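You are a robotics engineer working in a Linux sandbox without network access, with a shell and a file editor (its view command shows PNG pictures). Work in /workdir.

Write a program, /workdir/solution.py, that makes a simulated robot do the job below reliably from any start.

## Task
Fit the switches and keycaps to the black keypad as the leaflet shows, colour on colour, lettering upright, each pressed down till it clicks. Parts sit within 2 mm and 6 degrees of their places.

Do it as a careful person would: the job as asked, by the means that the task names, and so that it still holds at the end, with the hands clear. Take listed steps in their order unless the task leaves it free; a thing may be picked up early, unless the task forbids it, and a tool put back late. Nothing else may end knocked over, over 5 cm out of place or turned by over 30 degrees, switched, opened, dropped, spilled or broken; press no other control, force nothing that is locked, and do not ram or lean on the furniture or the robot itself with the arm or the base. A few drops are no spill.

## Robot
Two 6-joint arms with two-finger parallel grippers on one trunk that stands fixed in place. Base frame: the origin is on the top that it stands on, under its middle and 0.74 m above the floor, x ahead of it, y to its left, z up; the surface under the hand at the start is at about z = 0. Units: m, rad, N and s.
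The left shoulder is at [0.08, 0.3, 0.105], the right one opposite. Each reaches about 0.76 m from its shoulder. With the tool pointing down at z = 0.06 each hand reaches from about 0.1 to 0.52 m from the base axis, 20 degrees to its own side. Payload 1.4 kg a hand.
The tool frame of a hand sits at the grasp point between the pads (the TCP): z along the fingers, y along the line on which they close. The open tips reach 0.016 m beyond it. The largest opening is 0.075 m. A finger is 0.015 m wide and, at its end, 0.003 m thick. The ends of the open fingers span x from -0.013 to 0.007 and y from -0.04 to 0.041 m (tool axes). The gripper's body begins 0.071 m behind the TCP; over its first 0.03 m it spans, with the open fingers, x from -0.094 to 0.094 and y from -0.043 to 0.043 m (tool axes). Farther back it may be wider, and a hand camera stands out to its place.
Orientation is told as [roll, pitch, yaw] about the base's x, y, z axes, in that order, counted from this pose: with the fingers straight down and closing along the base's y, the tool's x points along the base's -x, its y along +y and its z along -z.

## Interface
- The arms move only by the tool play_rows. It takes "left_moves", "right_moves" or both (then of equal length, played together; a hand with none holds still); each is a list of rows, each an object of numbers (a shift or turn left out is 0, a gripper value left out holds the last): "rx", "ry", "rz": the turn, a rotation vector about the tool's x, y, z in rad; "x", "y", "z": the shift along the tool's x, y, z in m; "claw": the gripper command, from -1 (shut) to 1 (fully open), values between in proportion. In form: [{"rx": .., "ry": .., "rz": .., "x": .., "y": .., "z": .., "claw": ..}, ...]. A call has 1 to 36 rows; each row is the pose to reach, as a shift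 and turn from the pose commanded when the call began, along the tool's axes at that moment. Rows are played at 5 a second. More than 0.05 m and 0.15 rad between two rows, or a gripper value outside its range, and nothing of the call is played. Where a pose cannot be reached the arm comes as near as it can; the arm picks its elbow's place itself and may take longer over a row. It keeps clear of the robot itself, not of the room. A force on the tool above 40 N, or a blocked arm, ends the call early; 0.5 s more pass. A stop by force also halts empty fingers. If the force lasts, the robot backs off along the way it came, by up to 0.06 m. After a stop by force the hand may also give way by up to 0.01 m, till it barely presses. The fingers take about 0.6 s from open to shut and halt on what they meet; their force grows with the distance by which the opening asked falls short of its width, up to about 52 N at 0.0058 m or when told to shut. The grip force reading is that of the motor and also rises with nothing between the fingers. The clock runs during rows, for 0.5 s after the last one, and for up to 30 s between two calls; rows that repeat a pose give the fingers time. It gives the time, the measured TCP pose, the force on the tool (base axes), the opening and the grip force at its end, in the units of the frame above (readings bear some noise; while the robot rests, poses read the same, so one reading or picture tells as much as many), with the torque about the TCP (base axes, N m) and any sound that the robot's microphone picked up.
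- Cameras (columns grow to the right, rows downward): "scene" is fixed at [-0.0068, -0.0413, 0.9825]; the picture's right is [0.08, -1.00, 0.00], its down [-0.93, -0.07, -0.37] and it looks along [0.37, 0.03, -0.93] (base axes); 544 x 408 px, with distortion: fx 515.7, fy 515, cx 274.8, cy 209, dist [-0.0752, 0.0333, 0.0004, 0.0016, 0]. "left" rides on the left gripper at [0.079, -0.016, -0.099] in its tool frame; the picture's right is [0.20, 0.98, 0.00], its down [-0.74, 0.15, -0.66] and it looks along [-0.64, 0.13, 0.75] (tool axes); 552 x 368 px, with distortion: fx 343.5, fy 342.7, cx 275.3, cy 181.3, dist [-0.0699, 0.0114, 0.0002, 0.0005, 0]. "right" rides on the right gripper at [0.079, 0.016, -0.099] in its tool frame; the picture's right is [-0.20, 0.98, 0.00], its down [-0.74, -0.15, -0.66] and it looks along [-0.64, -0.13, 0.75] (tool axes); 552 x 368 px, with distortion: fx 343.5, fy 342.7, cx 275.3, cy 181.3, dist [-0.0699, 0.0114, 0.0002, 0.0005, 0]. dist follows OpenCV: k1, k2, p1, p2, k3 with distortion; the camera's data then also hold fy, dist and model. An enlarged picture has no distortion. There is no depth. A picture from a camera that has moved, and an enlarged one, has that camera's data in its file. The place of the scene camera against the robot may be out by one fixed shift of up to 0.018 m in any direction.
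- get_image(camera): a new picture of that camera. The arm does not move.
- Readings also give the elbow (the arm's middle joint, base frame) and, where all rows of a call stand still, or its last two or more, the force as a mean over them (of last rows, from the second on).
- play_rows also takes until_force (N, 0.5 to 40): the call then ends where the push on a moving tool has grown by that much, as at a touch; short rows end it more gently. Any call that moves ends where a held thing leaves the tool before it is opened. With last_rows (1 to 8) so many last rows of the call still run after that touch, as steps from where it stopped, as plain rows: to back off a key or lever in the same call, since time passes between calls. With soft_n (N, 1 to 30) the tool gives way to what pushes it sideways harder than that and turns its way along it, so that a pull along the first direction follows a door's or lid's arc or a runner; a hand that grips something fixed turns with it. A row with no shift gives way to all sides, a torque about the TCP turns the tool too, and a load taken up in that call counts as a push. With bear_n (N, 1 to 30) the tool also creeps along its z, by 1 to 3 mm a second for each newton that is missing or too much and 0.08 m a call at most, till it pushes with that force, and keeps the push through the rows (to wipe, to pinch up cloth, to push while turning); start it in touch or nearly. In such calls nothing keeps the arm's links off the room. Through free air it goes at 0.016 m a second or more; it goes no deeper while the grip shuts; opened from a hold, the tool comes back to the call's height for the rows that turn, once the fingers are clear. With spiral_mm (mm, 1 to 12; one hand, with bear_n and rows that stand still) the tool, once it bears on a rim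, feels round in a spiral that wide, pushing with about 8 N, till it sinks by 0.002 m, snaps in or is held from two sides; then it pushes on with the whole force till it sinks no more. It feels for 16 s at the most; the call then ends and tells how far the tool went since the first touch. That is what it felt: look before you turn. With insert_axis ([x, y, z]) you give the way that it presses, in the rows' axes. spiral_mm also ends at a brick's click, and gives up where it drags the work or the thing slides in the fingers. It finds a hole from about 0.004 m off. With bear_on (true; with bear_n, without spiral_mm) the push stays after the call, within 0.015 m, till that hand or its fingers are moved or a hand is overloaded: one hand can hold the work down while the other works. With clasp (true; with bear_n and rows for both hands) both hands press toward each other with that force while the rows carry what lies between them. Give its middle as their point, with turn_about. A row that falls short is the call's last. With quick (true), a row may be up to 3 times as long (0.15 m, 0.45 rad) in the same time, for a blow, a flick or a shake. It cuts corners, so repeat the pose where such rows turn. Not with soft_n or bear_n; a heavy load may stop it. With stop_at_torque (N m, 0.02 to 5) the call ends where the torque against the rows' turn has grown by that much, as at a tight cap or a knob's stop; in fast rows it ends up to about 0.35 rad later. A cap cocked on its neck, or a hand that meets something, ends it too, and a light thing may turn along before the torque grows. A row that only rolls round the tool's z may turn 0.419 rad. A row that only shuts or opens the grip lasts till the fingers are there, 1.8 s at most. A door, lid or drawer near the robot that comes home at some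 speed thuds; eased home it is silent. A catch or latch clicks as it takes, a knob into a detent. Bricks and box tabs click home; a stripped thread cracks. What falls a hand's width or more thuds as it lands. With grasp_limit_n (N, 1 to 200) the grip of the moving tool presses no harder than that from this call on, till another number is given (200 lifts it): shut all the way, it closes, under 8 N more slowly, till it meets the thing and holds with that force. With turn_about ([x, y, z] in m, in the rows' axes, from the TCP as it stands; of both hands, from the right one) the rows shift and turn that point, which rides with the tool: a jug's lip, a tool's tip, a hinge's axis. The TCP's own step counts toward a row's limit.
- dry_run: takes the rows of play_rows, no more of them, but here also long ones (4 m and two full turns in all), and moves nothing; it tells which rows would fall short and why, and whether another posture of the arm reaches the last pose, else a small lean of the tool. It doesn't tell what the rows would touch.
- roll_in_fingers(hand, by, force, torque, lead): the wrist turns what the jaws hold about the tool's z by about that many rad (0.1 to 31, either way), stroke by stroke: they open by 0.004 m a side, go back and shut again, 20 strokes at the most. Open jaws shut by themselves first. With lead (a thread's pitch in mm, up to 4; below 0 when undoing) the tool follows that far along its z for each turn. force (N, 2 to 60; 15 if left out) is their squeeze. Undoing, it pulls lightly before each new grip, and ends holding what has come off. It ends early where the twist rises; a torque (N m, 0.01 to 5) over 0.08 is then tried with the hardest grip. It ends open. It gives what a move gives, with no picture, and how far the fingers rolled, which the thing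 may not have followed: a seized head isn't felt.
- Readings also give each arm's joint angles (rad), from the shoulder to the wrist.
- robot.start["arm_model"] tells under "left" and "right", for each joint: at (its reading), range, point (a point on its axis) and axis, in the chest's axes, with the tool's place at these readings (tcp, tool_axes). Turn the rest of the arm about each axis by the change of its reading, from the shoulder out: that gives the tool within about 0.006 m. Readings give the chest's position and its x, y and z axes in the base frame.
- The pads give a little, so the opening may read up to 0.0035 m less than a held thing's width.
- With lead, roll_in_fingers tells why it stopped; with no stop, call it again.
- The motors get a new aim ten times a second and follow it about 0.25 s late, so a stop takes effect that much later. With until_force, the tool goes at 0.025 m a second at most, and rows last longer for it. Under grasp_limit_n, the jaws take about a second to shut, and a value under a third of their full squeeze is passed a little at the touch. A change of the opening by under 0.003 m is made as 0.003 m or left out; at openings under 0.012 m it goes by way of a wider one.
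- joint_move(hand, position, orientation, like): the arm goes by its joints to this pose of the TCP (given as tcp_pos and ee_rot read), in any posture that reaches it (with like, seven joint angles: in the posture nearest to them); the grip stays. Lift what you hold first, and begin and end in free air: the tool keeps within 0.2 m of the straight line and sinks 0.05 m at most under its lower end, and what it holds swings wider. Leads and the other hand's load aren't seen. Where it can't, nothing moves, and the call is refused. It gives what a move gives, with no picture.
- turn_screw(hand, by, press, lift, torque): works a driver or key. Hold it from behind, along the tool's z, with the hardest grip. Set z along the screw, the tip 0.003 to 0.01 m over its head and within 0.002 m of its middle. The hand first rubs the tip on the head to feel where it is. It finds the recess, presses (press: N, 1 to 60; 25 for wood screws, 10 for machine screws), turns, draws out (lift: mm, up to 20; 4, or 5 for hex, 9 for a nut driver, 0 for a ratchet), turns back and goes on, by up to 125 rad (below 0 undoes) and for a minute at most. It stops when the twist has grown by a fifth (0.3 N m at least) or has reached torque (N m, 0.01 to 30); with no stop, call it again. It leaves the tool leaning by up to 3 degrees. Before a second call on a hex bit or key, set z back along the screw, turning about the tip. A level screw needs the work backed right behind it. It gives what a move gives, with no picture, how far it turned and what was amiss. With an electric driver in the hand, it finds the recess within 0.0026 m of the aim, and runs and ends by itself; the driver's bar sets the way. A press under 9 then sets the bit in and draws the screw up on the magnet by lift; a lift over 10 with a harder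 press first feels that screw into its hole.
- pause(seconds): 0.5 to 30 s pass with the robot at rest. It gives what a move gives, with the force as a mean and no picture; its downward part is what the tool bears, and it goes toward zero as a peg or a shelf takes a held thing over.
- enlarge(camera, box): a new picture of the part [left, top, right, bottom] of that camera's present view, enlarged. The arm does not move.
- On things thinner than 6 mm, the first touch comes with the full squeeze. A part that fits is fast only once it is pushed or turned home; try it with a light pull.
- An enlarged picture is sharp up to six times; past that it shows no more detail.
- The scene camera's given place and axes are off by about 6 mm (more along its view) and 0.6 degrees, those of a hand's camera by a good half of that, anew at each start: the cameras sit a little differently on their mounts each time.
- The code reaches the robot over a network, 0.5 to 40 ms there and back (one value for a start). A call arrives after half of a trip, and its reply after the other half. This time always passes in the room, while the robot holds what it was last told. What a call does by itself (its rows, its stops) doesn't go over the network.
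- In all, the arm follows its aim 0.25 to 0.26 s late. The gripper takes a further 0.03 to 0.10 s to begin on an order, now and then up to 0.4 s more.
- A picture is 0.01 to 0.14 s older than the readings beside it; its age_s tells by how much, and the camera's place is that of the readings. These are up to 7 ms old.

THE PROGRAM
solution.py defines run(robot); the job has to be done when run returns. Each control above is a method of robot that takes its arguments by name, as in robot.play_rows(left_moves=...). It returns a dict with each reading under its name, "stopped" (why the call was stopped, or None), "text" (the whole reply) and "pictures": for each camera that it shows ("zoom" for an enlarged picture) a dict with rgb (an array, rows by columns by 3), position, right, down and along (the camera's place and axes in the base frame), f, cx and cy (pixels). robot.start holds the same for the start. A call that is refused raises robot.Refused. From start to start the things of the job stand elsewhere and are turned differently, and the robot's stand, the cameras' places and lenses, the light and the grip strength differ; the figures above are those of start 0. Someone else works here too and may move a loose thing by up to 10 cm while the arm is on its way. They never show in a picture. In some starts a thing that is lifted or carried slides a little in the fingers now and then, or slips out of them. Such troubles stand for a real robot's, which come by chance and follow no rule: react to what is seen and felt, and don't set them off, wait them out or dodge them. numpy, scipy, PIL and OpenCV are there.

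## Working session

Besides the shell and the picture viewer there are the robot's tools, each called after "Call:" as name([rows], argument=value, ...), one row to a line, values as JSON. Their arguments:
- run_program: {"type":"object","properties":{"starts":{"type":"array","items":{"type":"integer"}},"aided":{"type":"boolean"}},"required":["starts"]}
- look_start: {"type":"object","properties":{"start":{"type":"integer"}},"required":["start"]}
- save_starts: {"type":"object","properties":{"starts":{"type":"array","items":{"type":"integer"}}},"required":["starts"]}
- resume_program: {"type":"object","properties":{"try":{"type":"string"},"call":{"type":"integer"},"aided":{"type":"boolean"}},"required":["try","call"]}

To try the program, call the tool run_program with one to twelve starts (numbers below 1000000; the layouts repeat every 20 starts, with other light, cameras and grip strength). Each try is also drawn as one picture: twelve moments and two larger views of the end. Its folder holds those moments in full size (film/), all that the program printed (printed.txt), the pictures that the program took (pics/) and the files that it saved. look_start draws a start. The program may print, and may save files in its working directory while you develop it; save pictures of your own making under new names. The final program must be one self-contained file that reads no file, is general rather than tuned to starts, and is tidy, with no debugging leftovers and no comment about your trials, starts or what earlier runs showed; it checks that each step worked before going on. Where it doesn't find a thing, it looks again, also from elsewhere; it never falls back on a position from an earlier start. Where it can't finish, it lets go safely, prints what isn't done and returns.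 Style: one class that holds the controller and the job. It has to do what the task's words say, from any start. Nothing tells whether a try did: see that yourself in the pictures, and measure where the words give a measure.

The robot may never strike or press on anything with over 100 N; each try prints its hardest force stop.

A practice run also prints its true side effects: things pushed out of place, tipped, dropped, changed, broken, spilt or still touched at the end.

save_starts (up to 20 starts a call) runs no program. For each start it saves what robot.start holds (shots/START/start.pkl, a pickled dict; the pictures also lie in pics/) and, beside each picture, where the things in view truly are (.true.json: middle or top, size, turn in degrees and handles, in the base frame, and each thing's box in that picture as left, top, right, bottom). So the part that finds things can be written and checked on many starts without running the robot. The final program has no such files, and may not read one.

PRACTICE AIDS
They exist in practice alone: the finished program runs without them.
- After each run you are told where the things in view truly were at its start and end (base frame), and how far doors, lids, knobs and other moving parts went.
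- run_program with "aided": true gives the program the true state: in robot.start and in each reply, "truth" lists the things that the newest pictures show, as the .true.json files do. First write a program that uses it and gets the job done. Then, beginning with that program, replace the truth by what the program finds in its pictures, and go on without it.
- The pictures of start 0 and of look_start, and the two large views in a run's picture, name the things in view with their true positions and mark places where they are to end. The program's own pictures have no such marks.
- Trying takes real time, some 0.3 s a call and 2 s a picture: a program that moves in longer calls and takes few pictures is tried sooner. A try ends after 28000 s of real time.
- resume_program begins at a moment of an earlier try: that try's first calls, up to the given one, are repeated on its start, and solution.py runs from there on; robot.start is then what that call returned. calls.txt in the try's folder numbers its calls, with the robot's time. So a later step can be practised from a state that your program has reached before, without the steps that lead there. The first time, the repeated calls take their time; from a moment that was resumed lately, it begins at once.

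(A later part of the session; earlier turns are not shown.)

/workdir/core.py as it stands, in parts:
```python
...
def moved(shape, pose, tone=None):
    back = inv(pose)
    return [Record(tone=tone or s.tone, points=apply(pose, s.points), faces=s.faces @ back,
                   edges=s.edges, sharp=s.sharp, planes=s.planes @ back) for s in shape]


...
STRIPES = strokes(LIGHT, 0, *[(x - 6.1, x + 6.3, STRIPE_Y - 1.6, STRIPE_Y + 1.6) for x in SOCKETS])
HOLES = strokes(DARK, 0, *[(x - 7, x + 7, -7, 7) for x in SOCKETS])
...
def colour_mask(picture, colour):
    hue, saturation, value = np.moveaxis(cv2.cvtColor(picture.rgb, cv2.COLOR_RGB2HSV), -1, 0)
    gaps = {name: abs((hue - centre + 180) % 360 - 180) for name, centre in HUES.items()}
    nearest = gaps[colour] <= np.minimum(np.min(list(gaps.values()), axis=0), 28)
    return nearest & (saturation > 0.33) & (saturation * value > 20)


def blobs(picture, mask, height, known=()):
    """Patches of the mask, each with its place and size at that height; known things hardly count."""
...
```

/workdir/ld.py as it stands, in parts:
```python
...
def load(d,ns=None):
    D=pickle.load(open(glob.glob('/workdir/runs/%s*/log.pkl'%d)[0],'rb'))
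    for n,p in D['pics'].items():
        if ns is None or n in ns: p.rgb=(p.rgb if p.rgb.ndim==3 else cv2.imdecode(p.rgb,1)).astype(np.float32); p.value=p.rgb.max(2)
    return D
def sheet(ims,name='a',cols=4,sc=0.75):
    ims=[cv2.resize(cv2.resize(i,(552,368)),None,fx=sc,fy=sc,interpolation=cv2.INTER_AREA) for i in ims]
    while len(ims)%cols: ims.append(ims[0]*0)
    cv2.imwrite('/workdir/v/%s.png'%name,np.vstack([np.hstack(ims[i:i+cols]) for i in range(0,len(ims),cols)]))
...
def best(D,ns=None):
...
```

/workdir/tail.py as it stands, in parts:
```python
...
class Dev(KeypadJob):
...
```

```bash
cd /workdir && grep -vE '^\s+push|align|measure_keypad' runs/032_start11/trace.txt | sed 's/^ *[0-9]*s //' | awk '{k=$0; sub(/^#[0-9]+ +/,"",k); if(!(k in seen) || seen[k]<2) print NR": "$0; seen[k]++}' | cut -c1-190 | sed -n 1,150p
```

```text
1: #0   -- prepare
2: #59  note red switch [461.8 135.6  14.4 102.2 -92.2] gap -0.1  score 0.32 TRUE [0.464, 0.128, 0.013] yaw -94.0 tilt 102
3: #60  note red cap [441.1 -89.2   6.5   0.6 -59.1] gap -1.7 F score 0.96 TRUE [0.441, -0.092, 0.012] yaw -60.0 tilt 0
4: #61  note green switch [ 421.2   -0.8   14.3  102.1 -173.1] gap -0.5  score 0.31 TRUE [0.42, -0.005, 0.013] yaw -173.0 tilt 102
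5: #62  note green cap [ 473.9   77.     6.5    0.3 -112.9] gap -0.8 F score 1.00 TRUE [0.475, 0.073, 0.012] yaw -114.0 tilt 0
6: #63  note blue cap [479.9   6.2   6.5   0.7  46.3] gap -1.5 F score 0.99 TRUE [0.48, 0.003, 0.012] yaw 45.0 tilt 0
7: #75  note yellow switch [ 383.2  317.2   14.4  102.5 -130.8] gap 1.0  score 0.90 TRUE [0.389, 0.31, 0.013] yaw -132.0 tilt 102
8: #76  note orange switch [430.2  32.   14.4 102.5 -43.9] gap -4.8  score 0.58 TRUE [0.433, 0.027, 0.013] yaw -45.0 tilt 102
9: #88  note yellow cap [ 406.9 -230.4    6.5    0.4  179.3] gap -0.4 F score 1.00 TRUE [0.406, -0.232, 0.012] yaw 179.0 tilt 0
10: #89  note blue switch [ 327.9 -212.1   14.4  101.6  -32.5] gap -2.4  score 0.66 TRUE [0.328, -0.213, 0.013] yaw -32.0 tilt 102
11: #95  note orange cap [ 350.4 -336.7    6.5    0.5  129.1] gap 1.0 F score 0.99 TRUE [0.35, -0.338, 0.012] yaw 129.0 tilt 0
12: #105 -- advance red switch
13: #105 choose_grip right at [-0.3 -0.   0.1] lean 65 side -0.0 hand tilt 37 yaw 88
14: #110 note red switch [462.  133.6  14.4 102.8 -93.2] gap 1.4  score 0.87 TRUE [0.464, 0.128, 0.013] yaw -94.0 tilt 102
15: #110 choose_grip right at [-0.3  0.  -1.9] lean 65 side 0.0 hand tilt 38 yaw 87
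16: #115 withdraw calls 1 kept
17: #116 measure_held at [-4.5 -0.2  0.2] lean 65 side 8.7 open 14.6 score 0.79 fits 3 TRUE [0.469, 0.13, 0.043] yaw -97.0 tilt 102
18: #116 -- advance red switch
19: #117 DROP red switch from [0.02 0.01 0.02] TRUE [0.414, 0.009, 0.013] yaw -71.0 tilt 102
20: trouble: let go on purpose
22: #126 note red switch [ 413.8   14.7   14.4  102.2 -160.8] gap -0.2  score 0.55 TRUE [0.414, 0.009, 0.013] yaw -71.0 tilt 102
23: #126 rough_grips 73.4
24: trouble: the fingers cannot get at it
26: #128 rough_grips 73.4
27: trouble: the fingers cannot get at it
106: #180 -- advance yellow switch
107: #182 choose_grip left at [-0.3  0.   0.1] lean 65 side -0.0 hand tilt 38 yaw 49
108: #187 note yellow switch [ 383.4  317.1   14.4  102.7 -131.1] gap 1.7  score 0.87 TRUE [0.389, 0.31, 0.013] yaw -132.0 tilt 102
109: #187 choose_grip left at [-0.3 -0.   0.1] lean 65 side -0.0 hand tilt 38 yaw 49
110: #191 withdraw calls 1 kept
111: #192 measure_held at [ 0.2  0.1 -0.2] lean 65 side -0.4 open 14.6 score 0.72 fits 3 TRUE [0.389, 0.311, 0.038] yaw -132.0 tilt 102
112: #192 -- advance yellow switch
113: #196 measure_held at [ 0.3  0.  -0.3] lean 65 side -0.4 open 14.6 score 0.77 fits 3 TRUE [0.266, 0.088, 0.04] yaw -151.0 tilt 30
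114: #203 note yellow switch [258.7  93.3  14.2  30.2  29.4] gap -0.1  score 0.82 TRUE [0.267, 0.092, 0.016] yaw -150.0 tilt 30
116: #203 choose_grip left at [0.  0.  2.3] lean 0 side -0.0 hand tilt -30 yaw 30
117: #208 note yellow switch [258.8  94.4  14.3  30.7  28.9] gap 0.5  score 0.79 TRUE [0.267, 0.092, 0.016] yaw -150.0 tilt 30
118: #208 choose_grip left at [0.  0.  2.3] lean 0 side 0.0 hand tilt -31 yaw 30
120: #213 measure_held at [0.  0.1 2.2] lean 0 side 1.1 open 12.7 score 0.72 fits 3 TRUE [0.266, 0.092, 0.041] yaw -151.0 tilt 30
122: #215 measure_held at [0.4 0.1 1.5] lean 0 side 0.1 open 12.7 score 0.79 fits 3 TRUE [0.344, 0.002, 0.055] yaw 90.0 tilt 1
123: #217 DROP yellow switch from [0.   0.03 0.02] TRUE [0.345, 0.022, 0.028] yaw -91.0 tilt 157
124: trouble: let go on purpose
126: trouble: it was not found
128: trouble: it was not found
135: #389 -- advance green switch
136: #391 rough_grips 7.8
137: #391 choose_grip right at [-0.6  2.5 -4.1] lean 147 side -75.5 hand tilt -0 yaw -75
138: #395 note green switch [ 419.2   -3.9   14.4  102.4 -172.2] gap -0.0  score 0.63 TRUE [0.42, -0.006, 0.013] yaw -173.0 tilt 102
139: #395 rough_grips 7.2
140: #395 choose_grip right at [-0.6  2.5 -4.1] lean 150 side -75.7 hand tilt -0 yaw -75
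142: #402 measure_held at [ 0.9  2.6 -5.7] lean 146 side -73.5 open 20.1 score 0.67 fits 3 TRUE [0.419, -0.006, 0.032] yaw 174.0 tilt 102
143: #402 -- advance green switch
144: #405 measure_held at [ 0.9  2.6 -5.7] lean 146 side -73.4 open 20.1 score 0.72 fits 3 TRUE [0.261, -0.002, 0.038] yaw -148.0 tilt 102
145: #413 note green switch [ 262.     3.5   14.4  102.1 -150.3] gap 0.1  score 0.71 TRUE [0.264, -0.001, 0.013] yaw -151.0 tilt 102
147: #413 choose_grip left at [ 0.3 -0.  -1.9] lean -75 side 0.0 hand tilt -27 yaw -150
148: #419 note green switch [ 261.3    3.6   14.3  101.9 -150.1] gap 0.4  score 0.90 TRUE [0.264, -0.001, 0.013] yaw -151.0 tilt 102
149: #419 choose_grip left at [ 0.3  0.  -1.9] lean -75 side -0.0 hand tilt -27 yaw -150
151: #428 measure_held at [ 1.4  0.1 -1.9] lean -75 side 1.3 open 14.6 score 0.83 fits 3 TRUE [0.265, 0.001, 0.037] yaw -151.0 tilt 102
153: #431 measure_held at [ 1.6  0.  -2.2] lean -75 side 1.4 open 14.6 score 0.80 fits 3 TRUE [0.264, -0.001, 0.041] yaw 59.0 tilt 31
154: #437 note green switch [ 257.7   -0.3   14.3   29.7 -119.8] gap -0.7  score 0.46 TRUE [0.262, -0.002, 0.016] yaw 59.0 tilt 30
156: #437 choose_grip right at [-0.  -0.   2.3] lean -0 side 0.0 hand tilt 30 yaw 59
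157: #442 note green switch [ 260.2    1.4   14.2   30.4 -121.5] gap 0.0  score 0.76 TRUE [0.262, -0.002, 0.016] yaw 59.0 tilt 30
158: #442 choose_grip right at [0.  0.  2.3] lean -0 side -0.0 hand tilt 30 yaw 60
160: #447 measure_held at [-0.1  0.1  1.3] lean 0 side 0.6 open 13.0 score 0.70 fits 3 TRUE [0.267, -0.005, 0.04] yaw 58.0 tilt 31
162: #449 measure_held at [-0.1  0.1  1.4] lean -0 side -0.2 open 12.7 score 0.81 fits 3 TRUE [0.347, -0.019, 0.054] yaw 90.0 tilt 0
163: #452 measure_held at [-0.   0.1  1.2] lean 0 side -0.1 open 12.7 score 0.77 fits 3 TRUE [0.345, -0.016, 0.035] yaw 90.0 tilt 1
164: #456 measure_held at [-0.   0.1  1.2] lean 0 side -0.1 open 12.7 score 0.76 fits 3 TRUE [0.345, -0.017, 0.035] yaw 90.0 tilt 1
165: #460 measure_held at [-0.1  0.1  1.3] lean -0 side -0.1 open 12.7 score 0.76 fits 3 TRUE [0.346, -0.018, 0.039] yaw 90.0 tilt 2
166: #464 measure_held at [-0.1  0.1  1.3] lean -0 side -0.1 open 12.7 score 0.77 fits 3 TRUE [0.346, -0.018, 0.038] yaw 91.0 tilt 2
167: #465 line_up calls 17
168:   #467 play_rows None ['heard: snap']
169: #471 note green switch [342.8 -16.9  25.9   0.3 -88.8] gap 0.0  score 0.80 TRUE [0.345, -0.018, 0.029] yaw 91.0 tilt 0
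170: #472 check_seat green switch seated True clicked True height -0.14
171: #472 -- advance blue switch
172: #472 choose_grip right at [ 0.3 -0.   0.1] lean -80 side 0.0 hand tilt -22 yaw -33
173: #476 note blue switch [ 321.7 -209.9   14.3  102.1  -31.8] gap 0.6  score 0.93 TRUE [0.328, -0.213, 0.013] yaw -32.0 tilt 102
174: #476 choose_grip right at [0.3 0.  0.1] lean -80 side -0.0 hand tilt -22 yaw -32
176: #481 measure_held at [ 0.7  0.  -0.7] lean -80 side -0.4 open 14.6 score 0.82 fits 3 TRUE [0.329, -0.213, 0.038] yaw -31.0 tilt 102
177: #481 -- advance blue switch
178: #485 measure_held at [ 0.9  0.1 -1. ] lean -80 side -0.6 open 14.6 score 0.85 fits 3 TRUE [0.265, -0.09, 0.035] yaw -60.0 tilt 30
179: #494 note blue switch [259.4 -87.3  14.2  30.3 120. ] gap -0.4  score 0.72 TRUE [0.265, -0.088, 0.016] yaw -60.0 tilt 30
181: #494 choose_grip right at [ 0.  -0.   2.3] lean -0 side 0.0 hand tilt -30 yaw 121
182: #498 note blue switch [260.8 -88.4  14.2  30.8 120.1] gap 0.5  score 0.84 TRUE [0.265, -0.088, 0.016] yaw -60.0 tilt 30
183: #498 choose_grip right at [0.  0.  2.3] lean 0 side -0.0 hand tilt -31 yaw 121
185: #504 measure_held at [-0.3 -0.4  1.5] lean -0 side -2.3 open 13.6 score 0.71 fits 3 TRUE [0.267, -0.091, 0.041] yaw -60.0 tilt 30
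187: #505 DROP blue switch from [-0.03 -0.03  0.03] TRUE [0.273, -0.07, 0.013] yaw 121.0 tilt 102
190: #513 note blue switch [272.5 -68.1  14.4 102.2 122.1] gap -0.5  score 0.33 TRUE [0.273, -0.07, 0.013] yaw 121.0 tilt 102
191: #513 choose_grip right at [ 0.3  0.  -1.9] lean -75 side 0.0 hand tilt -27 yaw 122
192: #517 note blue switch [269.6 -71.5  14.4 102.5 122. ] gap 0.8  score 0.92 TRUE [0.273, -0.07, 0.013] yaw 121.0 tilt 102
193: #517 choose_grip right at [ 0.3  0.  -1.9] lean -75 side -0.0 hand tilt -27 yaw 122
195: #521 measure_held at [-1.2  0.  -3. ] lean -75 side -0.0 open 14.6 score 0.87 fits 3 TRUE [0.273, -0.071, 0.035] yaw 119.0 tilt 102
197: #524 measure_held at [-1.2  0.  -3.1] lean -75 side -0.1 open 14.6 score 0.89 fits 3 TRUE [0.268, -0.089, 0.036] yaw 121.0 tilt 101
198: #531 note blue switch [261.9 -87.4  14.4 102.5 120.8] gap -0.1  score 0.92 TRUE [0.266, -0.087, 0.013] yaw 120.0 tilt 102
200: #531 choose_grip right at [ 0.3  0.  -1.9] lean -75 side -0.0 hand tilt -27 yaw 121
201: #535 note blue switch [262.8 -88.1  14.4 102.4 120.8] gap 0.5  score 0.95 TRUE [0.266, -0.087, 0.013] yaw 120.0 tilt 102
202: #535 choose_grip right at [ 0.3  0.  -1.9] lean -75 side 0.0 hand tilt -27 yaw 121
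204: #541 measure_held at [-0.5  0.  -3. ] lean -76 side -0.0 open 14.6 score 0.88 fits 3 TRUE [0.267, -0.09, 0.037] yaw 118.0 tilt 102
206: #544 measure_held at [-0.9 -0.  -2.4] lean -76 side -0.2 open 14.6 score 0.76 fits 3 TRUE [0.266, -0.091, 0.034] yaw -150.0 tilt 31
207: #551 note blue switch [261.3 -87.1  14.2  30.5  30.8] gap 1.1  score 0.47 TRUE [0.267, -0.09, 0.016] yaw -150.0 tilt 30
209: #551 choose_grip left at [0.  0.  2.3] lean -5 side 0.0 hand tilt 35 yaw -150
210: #557 note blue switch [262.  -87.3  14.2  30.6  30. ] gap -0.1  score 0.73 TRUE [0.267, -0.09, 0.016] yaw -150.0 tilt 30
211: #557 choose_grip left at [0.  0.  2.3] lean -5 side 0.0 hand tilt 36 yaw -149
213: #562 measure_held at [0.  0.1 1.9] lean -5 side -0.8 open 12.7 score 0.72 fits 3 TRUE [0.268, -0.088, 0.037] yaw -150.0 tilt 30
215: #564 measure_held at [-0.1  0.1  2. ] lean -5 side -0.8 open 12.7 score 0.78 fits 3 TRUE [0.347, -0.041, 0.057] yaw -91.0 tilt 1
216: #567 measure_held at [-0.1  0.1  2.1] lean -5 side -0.8 open 12.7 score 0.77 fits 3 TRUE [0.343, -0.039, 0.035] yaw -91.0 tilt 1
217: #570 measure_held at [-0.1  0.1  2.2] lean -5 side -0.8 open 12.7 score 0.76 fits 3 TRUE [0.345, -0.038, 0.039] yaw -91.0 tilt 1
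218: #571 line_up calls 8
219: #575 measure_held at [-0.1  0.1  2.1] lean -5 side -0.8 open 12.7 score 0.77 fits 3 TRUE [0.345, -0.038, 0.03] yaw -90.0 tilt 1
220: #576 stand_off [ 0.1 -0.1  0.5]
221:   #577 play_rows None ['heard: snap']
222: #581 note blue switch [340.1 -36.   26.4   0.3  90.1] gap 0.0  score 0.76 TRUE [0.345, -0.038, 0.029] yaw -90.0 tilt 0
223: #582 check_seat blue switch seated True clicked True height -0.13
224: #582 -- advance orange switch
225: #582 rough_grips 11.5
226: #582 choose_grip left at [-0.5  1.2 -0.2] lean 115 side -58.8 hand tilt -0 yaw 75
227: #587 note orange switch [425.2  32.7  14.4 102.5 -44.2] gap -0.2  score 0.76 TRUE [0.433, 0.027, 0.013] yaw -45.0 tilt 102
228: #587 rough_grips 7.1
229: #587 choose_grip left at [-0.6  1.1 -4.2] lean 114 side -58.4 hand tilt -0 yaw 75
231: #592 measure_held at [-0.4  0.3 -4.4] lean 114 side -58.6 open 15.5 score 0.21 fits 19 TRUE [0.431, 0.041, 0.033] yaw -43.0 tilt 90
232: #592 -- advance orange switch
233: #596 measure_held at [-0.4  0.3 -4.4] lean 114 side -58.6 open 15.5 score 0.17 fits 19 TRUE [0.263, -0.012, 0.036] yaw 152.0 tilt 90
234: #602 note orange switch [259.2 -10.   14.3 101.9  62.8] gap 0.2  score 0.35 TRUE [0.266, -0.01, 0.013] yaw 152.0 tilt 102
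236: #602 choose_grip left at [-0.2  0.   0.2] lean 55 side 0.0 hand tilt 47 yaw -117
237: #606 note orange switch [259.9 -10.6  14.4 102.3  62.9] gap -0.2  score 0.86 TRUE [0.266, -0.01, 0.013] yaw 152.0 tilt 102
238: #606 choose_grip left at [-0.2 -0.   2.2] lean 55 side 0.0 hand tilt 47 yaw -117
240: #612 measure_held at [ 2.  -0.   1.5] lean 55 side 0.2 open 14.6 score 0.79 fits 3 TRUE [0.265, -0.008, 0.038] yaw 152.0 tilt 102
242: #616 measure_held at [ 2.1 -0.   1.3] lean 55 side 0.0 open 14.6 score 0.78 fits 3 TRUE [0.265, 0.001, 0.038] yaw -30.0 tilt 30
243: #623 note orange switch [ 259.2    3.7   14.3   29.8 -119. ] gap 0.2  score 0.81 TRUE [0.264, 0.001, 0.016] yaw -30.0 tilt 30
245: #623 choose_grip right at [-0.  -0.   2.3] lean 0 side 0.0 hand tilt 30 yaw 60
246: #628 note orange switch [ 262.4    3.7   14.3   30.1 -120.6] gap 0.2  score 0.75 TRUE [0.264, 0.001, 0.016] yaw -30.0 tilt 30
247: #628 choose_grip right at [-0.  -0.   2.3] lean -0 side 0.0 hand tilt 30 yaw 60
249: #633 measure_held at [-1.9 -0.   1.7] lean -1 side 1.6 open 13.0 score 0.77 fits 3 TRUE [0.267, -0.001, 0.041] yaw -31.0 tilt 29
251: #635 measure_held at [-1.7 -0.   1.6] lean -2 side 1.1 open 12.7 score 0.75 fits 3 TRUE [0.346, -0.059, 0.054] yaw 0.0 tilt 1
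252: #638 measure_held at [-1.6  0.   1.5] lean -2 side 1.0 open 12.7 score 0.80 fits 3 TRUE [0.346, -0.056, 0.037] yaw 1.0 tilt 1
253: #641 measure_held at [-1.6  0.   1.5] lean -1 side 0.8 open 12.7 score 0.78 fits 3 TRUE [0.346, -0.057, 0.037] yaw 1.0 tilt 1
254: #642 line_up calls 8
255: #643 DROP orange switch from [ 0.   -0.03  0.  ] TRUE [0.345, -0.058, 0.03] yaw -1.0 tilt 0
258: #646 measure_held at [-1.5  0.   1.1] lean -0 side 0.6 open 13.0 score 0.76 fits 3 TRUE [0.346, -0.058, 0.035] yaw 1.0 tilt 2
259: #647 stand_off [ 0.4 -0.3  6.8]
260: #648 withdraw calls 4 kept
261: #652 measure_held at [-1.5  0.   1.2] lean -0 side 0.5 open 13.0 score 0.74 fits 3 TRUE [0.345, -0.059, 0.052] yaw 1.0 tilt 1
262: #655 measure_held at [-1.5  0.   1.2] lean -0 side 0.4 open 13.0 score 0.76 fits 3 TRUE [0.346, -0.057, 0.04] yaw 1.0 tilt 1
263: #656 line_up calls 5
264: #660 measure_held at [-1.5  0.   1.1] lean 0 side 0.5 open 12.7 score 0.77 fits 3 TRUE [0.345, -0.058, 0.03] yaw 0.0 tilt 1
265: #661 stand_off [-0.1 -0.4  1.2]
266:   #662 play_rows None ['heard: snap']
267: #666 note orange switch [341.9 -56.2  26.3   0.2 -89. ] gap 0.0  score 0.75 TRUE [0.345, -0.058, 0.029] yaw 0.0 tilt 0
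268: #667 check_seat orange switch seated True clicked True height 0.11
270: #667 choose_grip left at [-0.3  0.   0.1] lean 65 side 0.0 hand tilt 37 yaw 19
271: #672 note red switch [ 411.8   14.4   14.4  102.2 -160.6] gap -0.3  score 0.88 TRUE [0.414, 0.009, 0.013] yaw -71.0 tilt 102
272: #672 choose_grip left at [-0.3 -0.   0.1] lean 65 side -0.0 hand tilt 37 yaw 19
```

```bash
cd /workdir && sed -n '120,136p' runs/032_start11/trace.txt | cut -c1-170; echo ...; grep -nvE '^\s+push|align|measure_keypad' runs/032_start11/trace.txt | awk -F: '$1>272' | sed 's/ *[0-9]*s #/ #/' | grep -E 'yellow|trouble|red switch|DROP|Error' | cut -c1-170 | head -50; ls runs/032_start11 runs/032_start11/film
```

```text
 364s #208 note yellow switch [258.8  94.4  14.3  30.7  28.9] gap 0.5  score 0.79 TRUE [0.267, 0.092, 0.016] yaw -150.0 tilt 30
 364s #208 choose_grip left at [0.  0.  2.3] lean 0 side 0.0 hand tilt -31 yaw 30
 372s #210 align 1 tries, left [-0.   0.  -0.7  0.2  0.  -0.1]
 376s #212 withdraw calls 1 kept
 376s #213 measure_held at [0.  0.1 2.2] lean 0 side 1.1 open 12.7 score 0.72 fits 3 TRUE [0.266, 0.092, 0.041] yaw -151.0 tilt 30
 376s #213 -- advance yellow switch
 384s #215 measure_held at [0.4 0.1 1.5] lean 0 side 0.1 open 12.7 score 0.79 fits 3 TRUE [0.344, 0.002, 0.055] yaw 90.0 tilt 1
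 384s #216 measure_keypad [-0.1  0.5 -0.1  0.   0.2  0.2] score 0.99
 386s #217 DROP yellow switch from [0.   0.03 0.02] TRUE [0.345, 0.022, 0.028] yaw -91.0 tilt 157
trouble: let go on purpose
 386s #217 -- advance yellow switch
trouble: it was not found
 465s #253 -- advance yellow switch
trouble: it was not found
 548s #287 -- advance yellow switch
trouble: it was not found
 634s #321 -- advance yellow switch
...
302: #643 DROP orange switch from [ 0.   -0.03  0.  ] TRUE [0.345, -0.058, 0.03] yaw -1.0 tilt 0
303:trouble: let go on purpose
325: #667 -- advance red switch
327: #672 note red switch [ 411.8   14.4   14.4  102.2 -160.6] gap -0.3  score 0.88 TRUE [0.414, 0.009, 0.013] yaw -71.0 tilt 102
332: #680 -- advance red switch
335: #690 note red switch [261.7  -0.5  14.4 102.4 149.7] gap 0.2  score 0.89 TRUE [0.264, -0.001, 0.013] yaw -121.0 tilt 102
336: #690 -- advance red switch
338: #694 note red switch [261.6   0.1  14.4 102.3 149.7] gap 0.3  score 0.87 TRUE [0.264, -0.001, 0.013] yaw -121.0 tilt 102
343: #698 -- advance red switch
346: #708 note red switch [258.7   2.6  14.3  30.   29.4] gap -0.0  score 0.85 TRUE [0.266, 0.001, 0.016] yaw 119.0 tilt 30
347: #708 -- advance red switch
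349: #712 note red switch [259.8   2.5  14.2  30.5  29.4] gap -0.3  score 0.72 TRUE [0.266, 0.001, 0.016] yaw 119.0 tilt 30
354: #717 -- advance red switch
379:trouble: it could not be lined up with its socket
380: #754 -- advance red switch
406:trouble: it could not be lined up with its socket
407: #795 -- advance red switch
433:trouble: it could not be lined up with its socket
434: #836 -- advance red switch
460:trouble: it could not be lined up with its socket
461: #877 -- advance red switch
465: #895 note red switch [262.9  -5.   14.2  30.2 138.4] gap -0.0  score 0.75 TRUE [0.267, -0.004, 0.016] yaw -132.0 tilt 30
466: #895 -- advance red switch
468: #901 note red switch [263.4  -4.3  14.2  30.7 137.7] gap 0.3  score 0.81 TRUE [0.267, -0.004, 0.016] yaw -132.0 tilt 30
473: #906 -- advance red switch
498:trouble: it could not be lined up with its socket
499: #943 -- advance red switch
525:trouble: it could not be lined up with its socket
526: #984 -- advance red switch
552:trouble: it could not be lined up with its socket
553: #1025 -- advance red switch
579:trouble: it could not be lined up with its socket
580: #1066 -- advance red switch
584: #1084 note red switch [260.4  -2.   14.2  30.6 152.2] gap -0.1  score 0.77 TRUE [0.265, -0.004, 0.016] yaw -118.0 tilt 30
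585: #1084 -- advance red switch
587: #1088 note red switch [261.3  -3.1  14.2  30.3 152.2] gap 0.2  score 0.82 TRUE [0.265, -0.004, 0.016] yaw -118.0 tilt 30
589: #1092 note red switch [261.   -2.9  14.2  30.2 152.2] gap 0.2  score 0.83 TRUE [0.265, -0.004, 0.016] yaw -118.0 tilt 30
591: #1096 note red switch [260.3  -3.4  14.2  30.3 152.2] gap 0.4  score 0.87 TRUE [0.265, -0.004, 0.016] yaw -118.0 tilt 30
596: #1105 -- advance red switch
599: #1119 note red switch [262.1   5.6  14.2  30.5 149.6] gap -0.3  score 0.86 TRUE [0.266, 0.004, 0.016] yaw -120.0 tilt 30
600: #1119 -- advance red switch
602: #1123 note red switch [262.9   5.   14.2  30.3 149.8] gap 0.4  score 0.83 TRUE [0.266, 0.004, 0.016] yaw -120.0 tilt 30
607: #1132 -- advance red switch
610: #1146 note red switch [261.7   3.2  14.2  30.3 151.3] gap -0.1  score 0.85 TRUE [0.266, 0.002, 0.016] yaw -119.0 tilt 30
611: #1146 -- advance red switch
613: #1150 note red switch [261.1   3.3  14.2  30.3 151.5] gap 0.2  score 0.82 TRUE [0.266, 0.002, 0.016] yaw -119.0 tilt 30
618: #1159 -- advance red switch
621: #1173 note red switch [261.8   2.1  14.2  30.3 149.7] gap -0.3  score 0.83 TRUE [0.267, 0.0, 0.016] yaw -120.0 tilt 30
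622: #1173 -- advance red switch
624: #1177 note red switch [262.4   1.6  14.2  30.3 149.5] gap 0.0  score 0.83 TRUE [0.267, 0.0, 0.016] yaw -120.0 tilt 30
runs/032_start11:
calls.txt
film
film.png
log.pkl
pics
printed.txt
solution.py
trace.txt

runs/032_start11/film:
00_0s.png
01_85s.png
02_153s.png
03_311s.png
04_487s.png
05_856s.png
06_1067s.png
07_1474s.png
08_1814s.png
09_2482s.png
10_2899s.png
11_3307s.png
```

```bash
cd /workdir && sed -n '354,380p' runs/032_start11/trace.txt | cut -c1-170; cat ld.py
```

```text
1560s #717 -- advance red switch
1566s #719 measure_held at [1.1 0.1 1.4] lean -0 side -1.2 open 12.7 score 0.78 fits 3 TRUE [0.343, 0.022, 0.053] yaw 180.0 tilt 1
1566s #720 measure_keypad [-0.3  0.5  0.3 -0.1  0.2 -0. ] score 0.97
1569s #722 measure_held at [1.2 0.1 1.3] lean -0 side -1.3 open 12.7 score 0.78 fits 3 TRUE [0.342, 0.022, 0.048] yaw 179.0 tilt 2
1569s #723 measure_keypad [-0.   0.3 -0.7 -0.   0.1  0.1] score 0.98
1572s #725 measure_held at [1.2 0.1 1.3] lean -0 side -1.1 open 12.7 score 0.77 fits 3 TRUE [0.343, 0.023, 0.048] yaw 180.0 tilt 1
1572s #726 measure_keypad [-0.5 -0.3 -0.2 -0.1  0.1 -0.1] score 0.98
1575s #728 measure_held at [1.2 0.1 1.3] lean -0 side -1.2 open 12.7 score 0.78 fits 3 TRUE [0.343, 0.023, 0.047] yaw 180.0 tilt 1
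1575s #729 measure_keypad [-0.9 -0.5 -0.2 -0.2  0.1 -0. ] score 0.98
1578s #731 measure_held at [1.2 0.1 1.3] lean -0 side -1.1 open 12.7 score 0.78 fits 3 TRUE [0.343, 0.024, 0.047] yaw 180.0 tilt 1
1578s #732 measure_keypad [-0.9 -0.7 -0.2 -0.1  0.  -0.1] score 0.98
1582s #734 measure_held at [1.2 0.1 1.3] lean -0 side -1.2 open 12.7 score 0.77 fits 3 TRUE [0.343, 0.024, 0.047] yaw 180.0 tilt 1
1582s #735 measure_keypad [-0.4 -0.4 -0.5 -0.1  0.1 -0. ] score 0.98
1585s #737 measure_held at [1.2 0.1 1.3] lean -0 side -1.2 open 12.7 score 0.77 fits 3 TRUE [0.343, 0.024, 0.047] yaw 180.0 tilt 1
1585s #738 measure_keypad [-0.3 -0.2 -0.5 -0.1  0.1 -0. ] score 0.98
1588s #740 measure_held at [1.2 0.1 1.3] lean -0 side -1.1 open 12.7 score 0.78 fits 3 TRUE [0.343, 0.024, 0.047] yaw 180.0 tilt 1
1588s #741 measure_keypad [-0.3 -0.2 -0.5 -0.1  0.1 -0. ] score 0.98
1591s #743 measure_held at [1.2 0.1 1.3] lean -0 side -1.1 open 12.7 score 0.78 fits 3 TRUE [0.343, 0.024, 0.047] yaw 180.0 tilt 1
1591s #744 measure_keypad [-0.6 -0.5 -0.6 -0.1  0.1 -0.1] score 0.98
1594s #746 measure_held at [1.2 0.1 1.3] lean -0 side -1.2 open 12.7 score 0.76 fits 3 TRUE [0.343, 0.024, 0.047] yaw 180.0 tilt 1
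1594s #747 measure_keypad [-0.4 -0.7 -0.6 -0.1  0.1 -0.1] score 0.98
1597s #749 measure_held at [1.2 0.1 1.2] lean -0 side -1.2 open 12.7 score 0.76 fits 3 TRUE [0.343, 0.024, 0.047] yaw 180.0 tilt 1
1597s #750 measure_keypad [-0.3 -0.6 -0.7 -0.1  0.1 -0.1] score 0.98
1600s #752 measure_held at [1.2 0.1 1.3] lean -0 side -1.1 open 12.7 score 0.77 fits 3 TRUE [0.342, 0.024, 0.047] yaw 180.0 tilt 1
1600s #753 measure_keypad [-0.2 -0.6 -0.5 -0.1  0.1 -0. ] score 0.98
trouble: it could not be lined up with its socket
1603s #754 -- advance red switch
import os; os.environ['OMP_NUM_THREADS']='1'; os.environ['OPENBLAS_NUM_THREADS']='1'
exec(open('/workdir/core.py').read()+open('/workdir/tail.py').read())
import glob,sys,json
def load(d,ns=None):
    D=pickle.load(open(glob.glob('/workdir/runs/%s*/log.pkl'%d)[0],'rb'))
    for n,p in D['pics'].items():
        if ns is None or n in ns: p.rgb=(p.rgb if p.rgb.ndim==3 else cv2.imdecode(p.rgb,1)).astype(np.float32); p.value=p.rgb.max(2)
    return D
def sheet(ims,name='a',cols=4,sc=0.75):
    ims=[cv2.resize(cv2.resize(i,(552,368)),None,fx=sc,fy=sc,interpolation=cv2.INTER_AREA) for i in ims]
    while len(ims)%cols: ims.append(ims[0]*0)
    cv2.imwrite('/workdir/v/%s.png'%name,np.vstack([np.hstack(ims[i:i+cols]) for i in range(0,len(ims),cols)]))
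def label(im,t): cv2.putText(im,t,(4,20),0,0.7,(0,255,255),2); return im
def best(D,ns=None):
    out=[]
    for n,p in D['pics'].items():
        if ns is not None and n not in ns: continue
        fs=[f for f in D['fits'] if f[0]==n]
        if fs:
            f=max(fs,key=lambda f:f[5].score*(0.5 if len(f[1])==5 else 1)); out.append(label(overlay(p,f[1],f[5].pose,f[4].get('hiding')),'%d %.2f'%(n,f[5].score)))
        else: out.append(label(p.rgb[...,::-1].astype(np.uint8).copy(),str(n)))
    return out
```

```bash
cd /workdir && export OMP_NUM_THREADS=1 && cat > q1.py <<'E'
exec(open('ld.py').read()); import __main__, solution
ns=list(range(216,240))+[722,723]
D=load('032_start11',ns)
print([n for n in D['pics'] if n in ns])
sheet(best(D,ns)[:16])
E
python q1.py; cat t2.py
```

```text
[216, 225, 229, 233, 237, 722, 723]
exec(open('ld.py').read())
def revive(d):
    D=load(d,[]); job=Dev.__new__(Dev); vars(job).update(D['state']); job.readings={}
    for l in D['log']: job.readings.update(l['reply'])
    return D,job
if __name__=='__main__':
  for d,side in (('024_start3',1),('024_start4',1),('024_start6',1),('024_start5',0)):
    D,job=revive(d); arm=job.arms[side]
    q=job.joints(arm); H=job.hand(arm); print(d,'q',q,'hand',H[:3,3],'tilt',180-tilt(H),'open',job.opening(arm))
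    heights=job.height_map(arm,12*MM); pts=job.hand_points(arm,job.opening(arm))
    lifts = np.outer(np.arange(0, 0.7, 0.1), -np.eye(6)[1])
    print(' at start',job.clearance(heights,job.hand(arm,q+lifts),pts), 'min x',apply(H,pts)[:,0].min(),'max y',apply(H,pts)[:,1].max())
    path=np.linspace(q,arm.park,12)
    print(job.clearance(heights,job.hand(arm,path[:,None]+lifts),pts).max(1))
```

View /workdir/v/a.png

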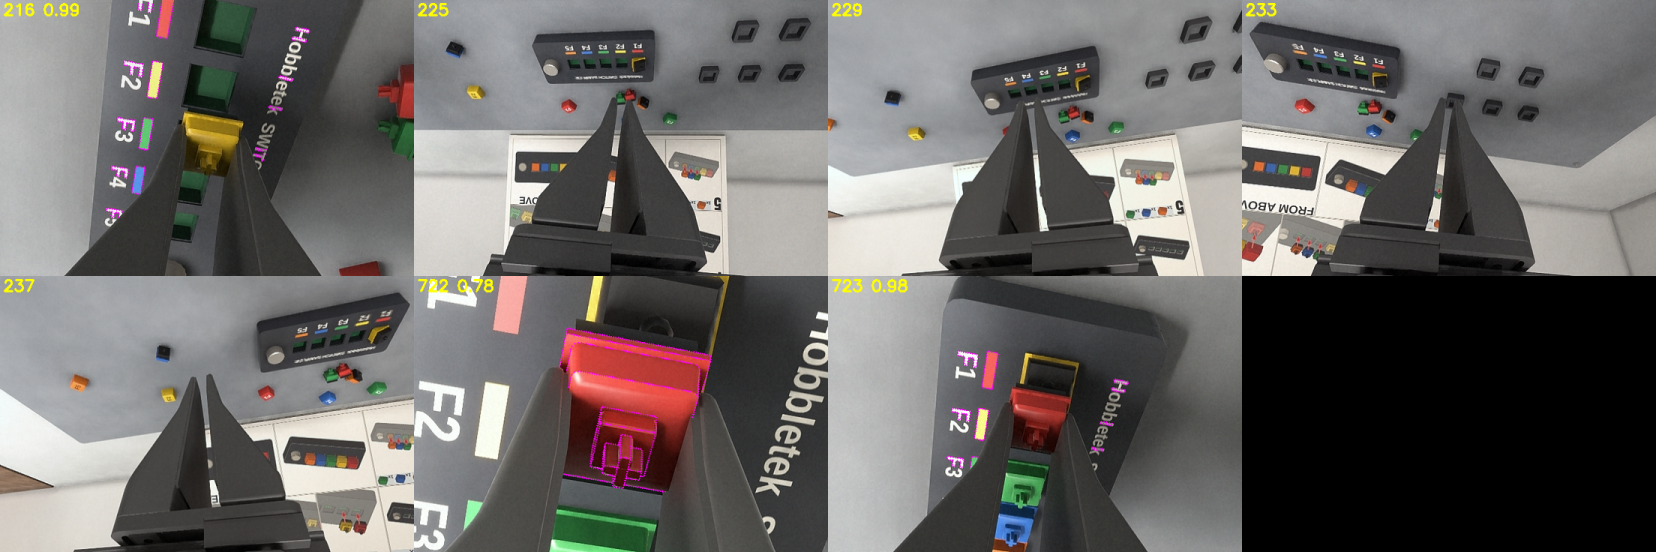

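```bash
cd /workdir && export OMP_NUM_THREADS=1 && cat > q2.py <<'E'
exec(open('ld.py').read()); import __main__, solution
D=load('032_start11',list(range(216,390)))
job=Dev.__new__(Dev); vars(job).update(pickle.loads(D['snaps'][253])); job.readings={}
for n in [n for n in D['pics'] if 220<n<390]:
    p=D['pics'][n]
    out=[]
    for known in (STRIPES+HOLES,STRIPES):
        bs=blobs(p,colour_mask(p,'yellow'),job.board+0.008,moved(known,job.keypad))
        out.append([(round(b.area),b.cut) for b in bs if norm(b.place[:2]-(0.345,0.022))<0.03])
    print(n,out)
E
python q2.py
```

```text
225 [[(20, np.False_)], [(125, np.False_)]]
229 [[(25, np.False_)], [(158, np.False_)]]
233 [[(12, np.False_)], [(117, np.False_)]]
237 [[(22, np.False_)], [(175, np.False_)]]
241 [[(16, np.True_)], [(35, np.True_)]]
245 [[], []]
249 [[], [(96, np.True_)]]
253 [[], []]
259 [[(27, np.False_)], [(139, np.False_)]]
263 [[(18, np.False_)], [(188, np.False_)]]
267 [[(17, np.False_)], [(138, np.False_)]]
271 [[], [(204, np.False_)]]
275 [[], []]
279 [[], []]
283 [[], []]
287 [[], []]
293 [[(14, np.False_)], [(108, np.False_)]]
297 [[(14, np.False_)], [(124, np.False_)]]
301 [[], [(112, np.False_)]]
305 [[], []]
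309 [[], [(120, np.False_)]]
313 [[], []]
317 [[], [(114, np.True_)]]
321 [[], []]
327 [[(19, np.False_)], [(135, np.False_)]]
331 [[], [(93, np.True_)]]
335 [[], [(9, np.True_)]]
339 [[], []]
343 [[], []]
347 [[], []]
351 [[], []]
355 [[], []]
361 [[(16, np.False_)], [(97, np.False_)]]
365 [[(13, np.False_)], [(124, np.False_), (8, np.False_)]]
369 [[], []]
373 [[], []]
377 [[], []]
381 [[], []]
385 [[], []]
389 [[], []]
```

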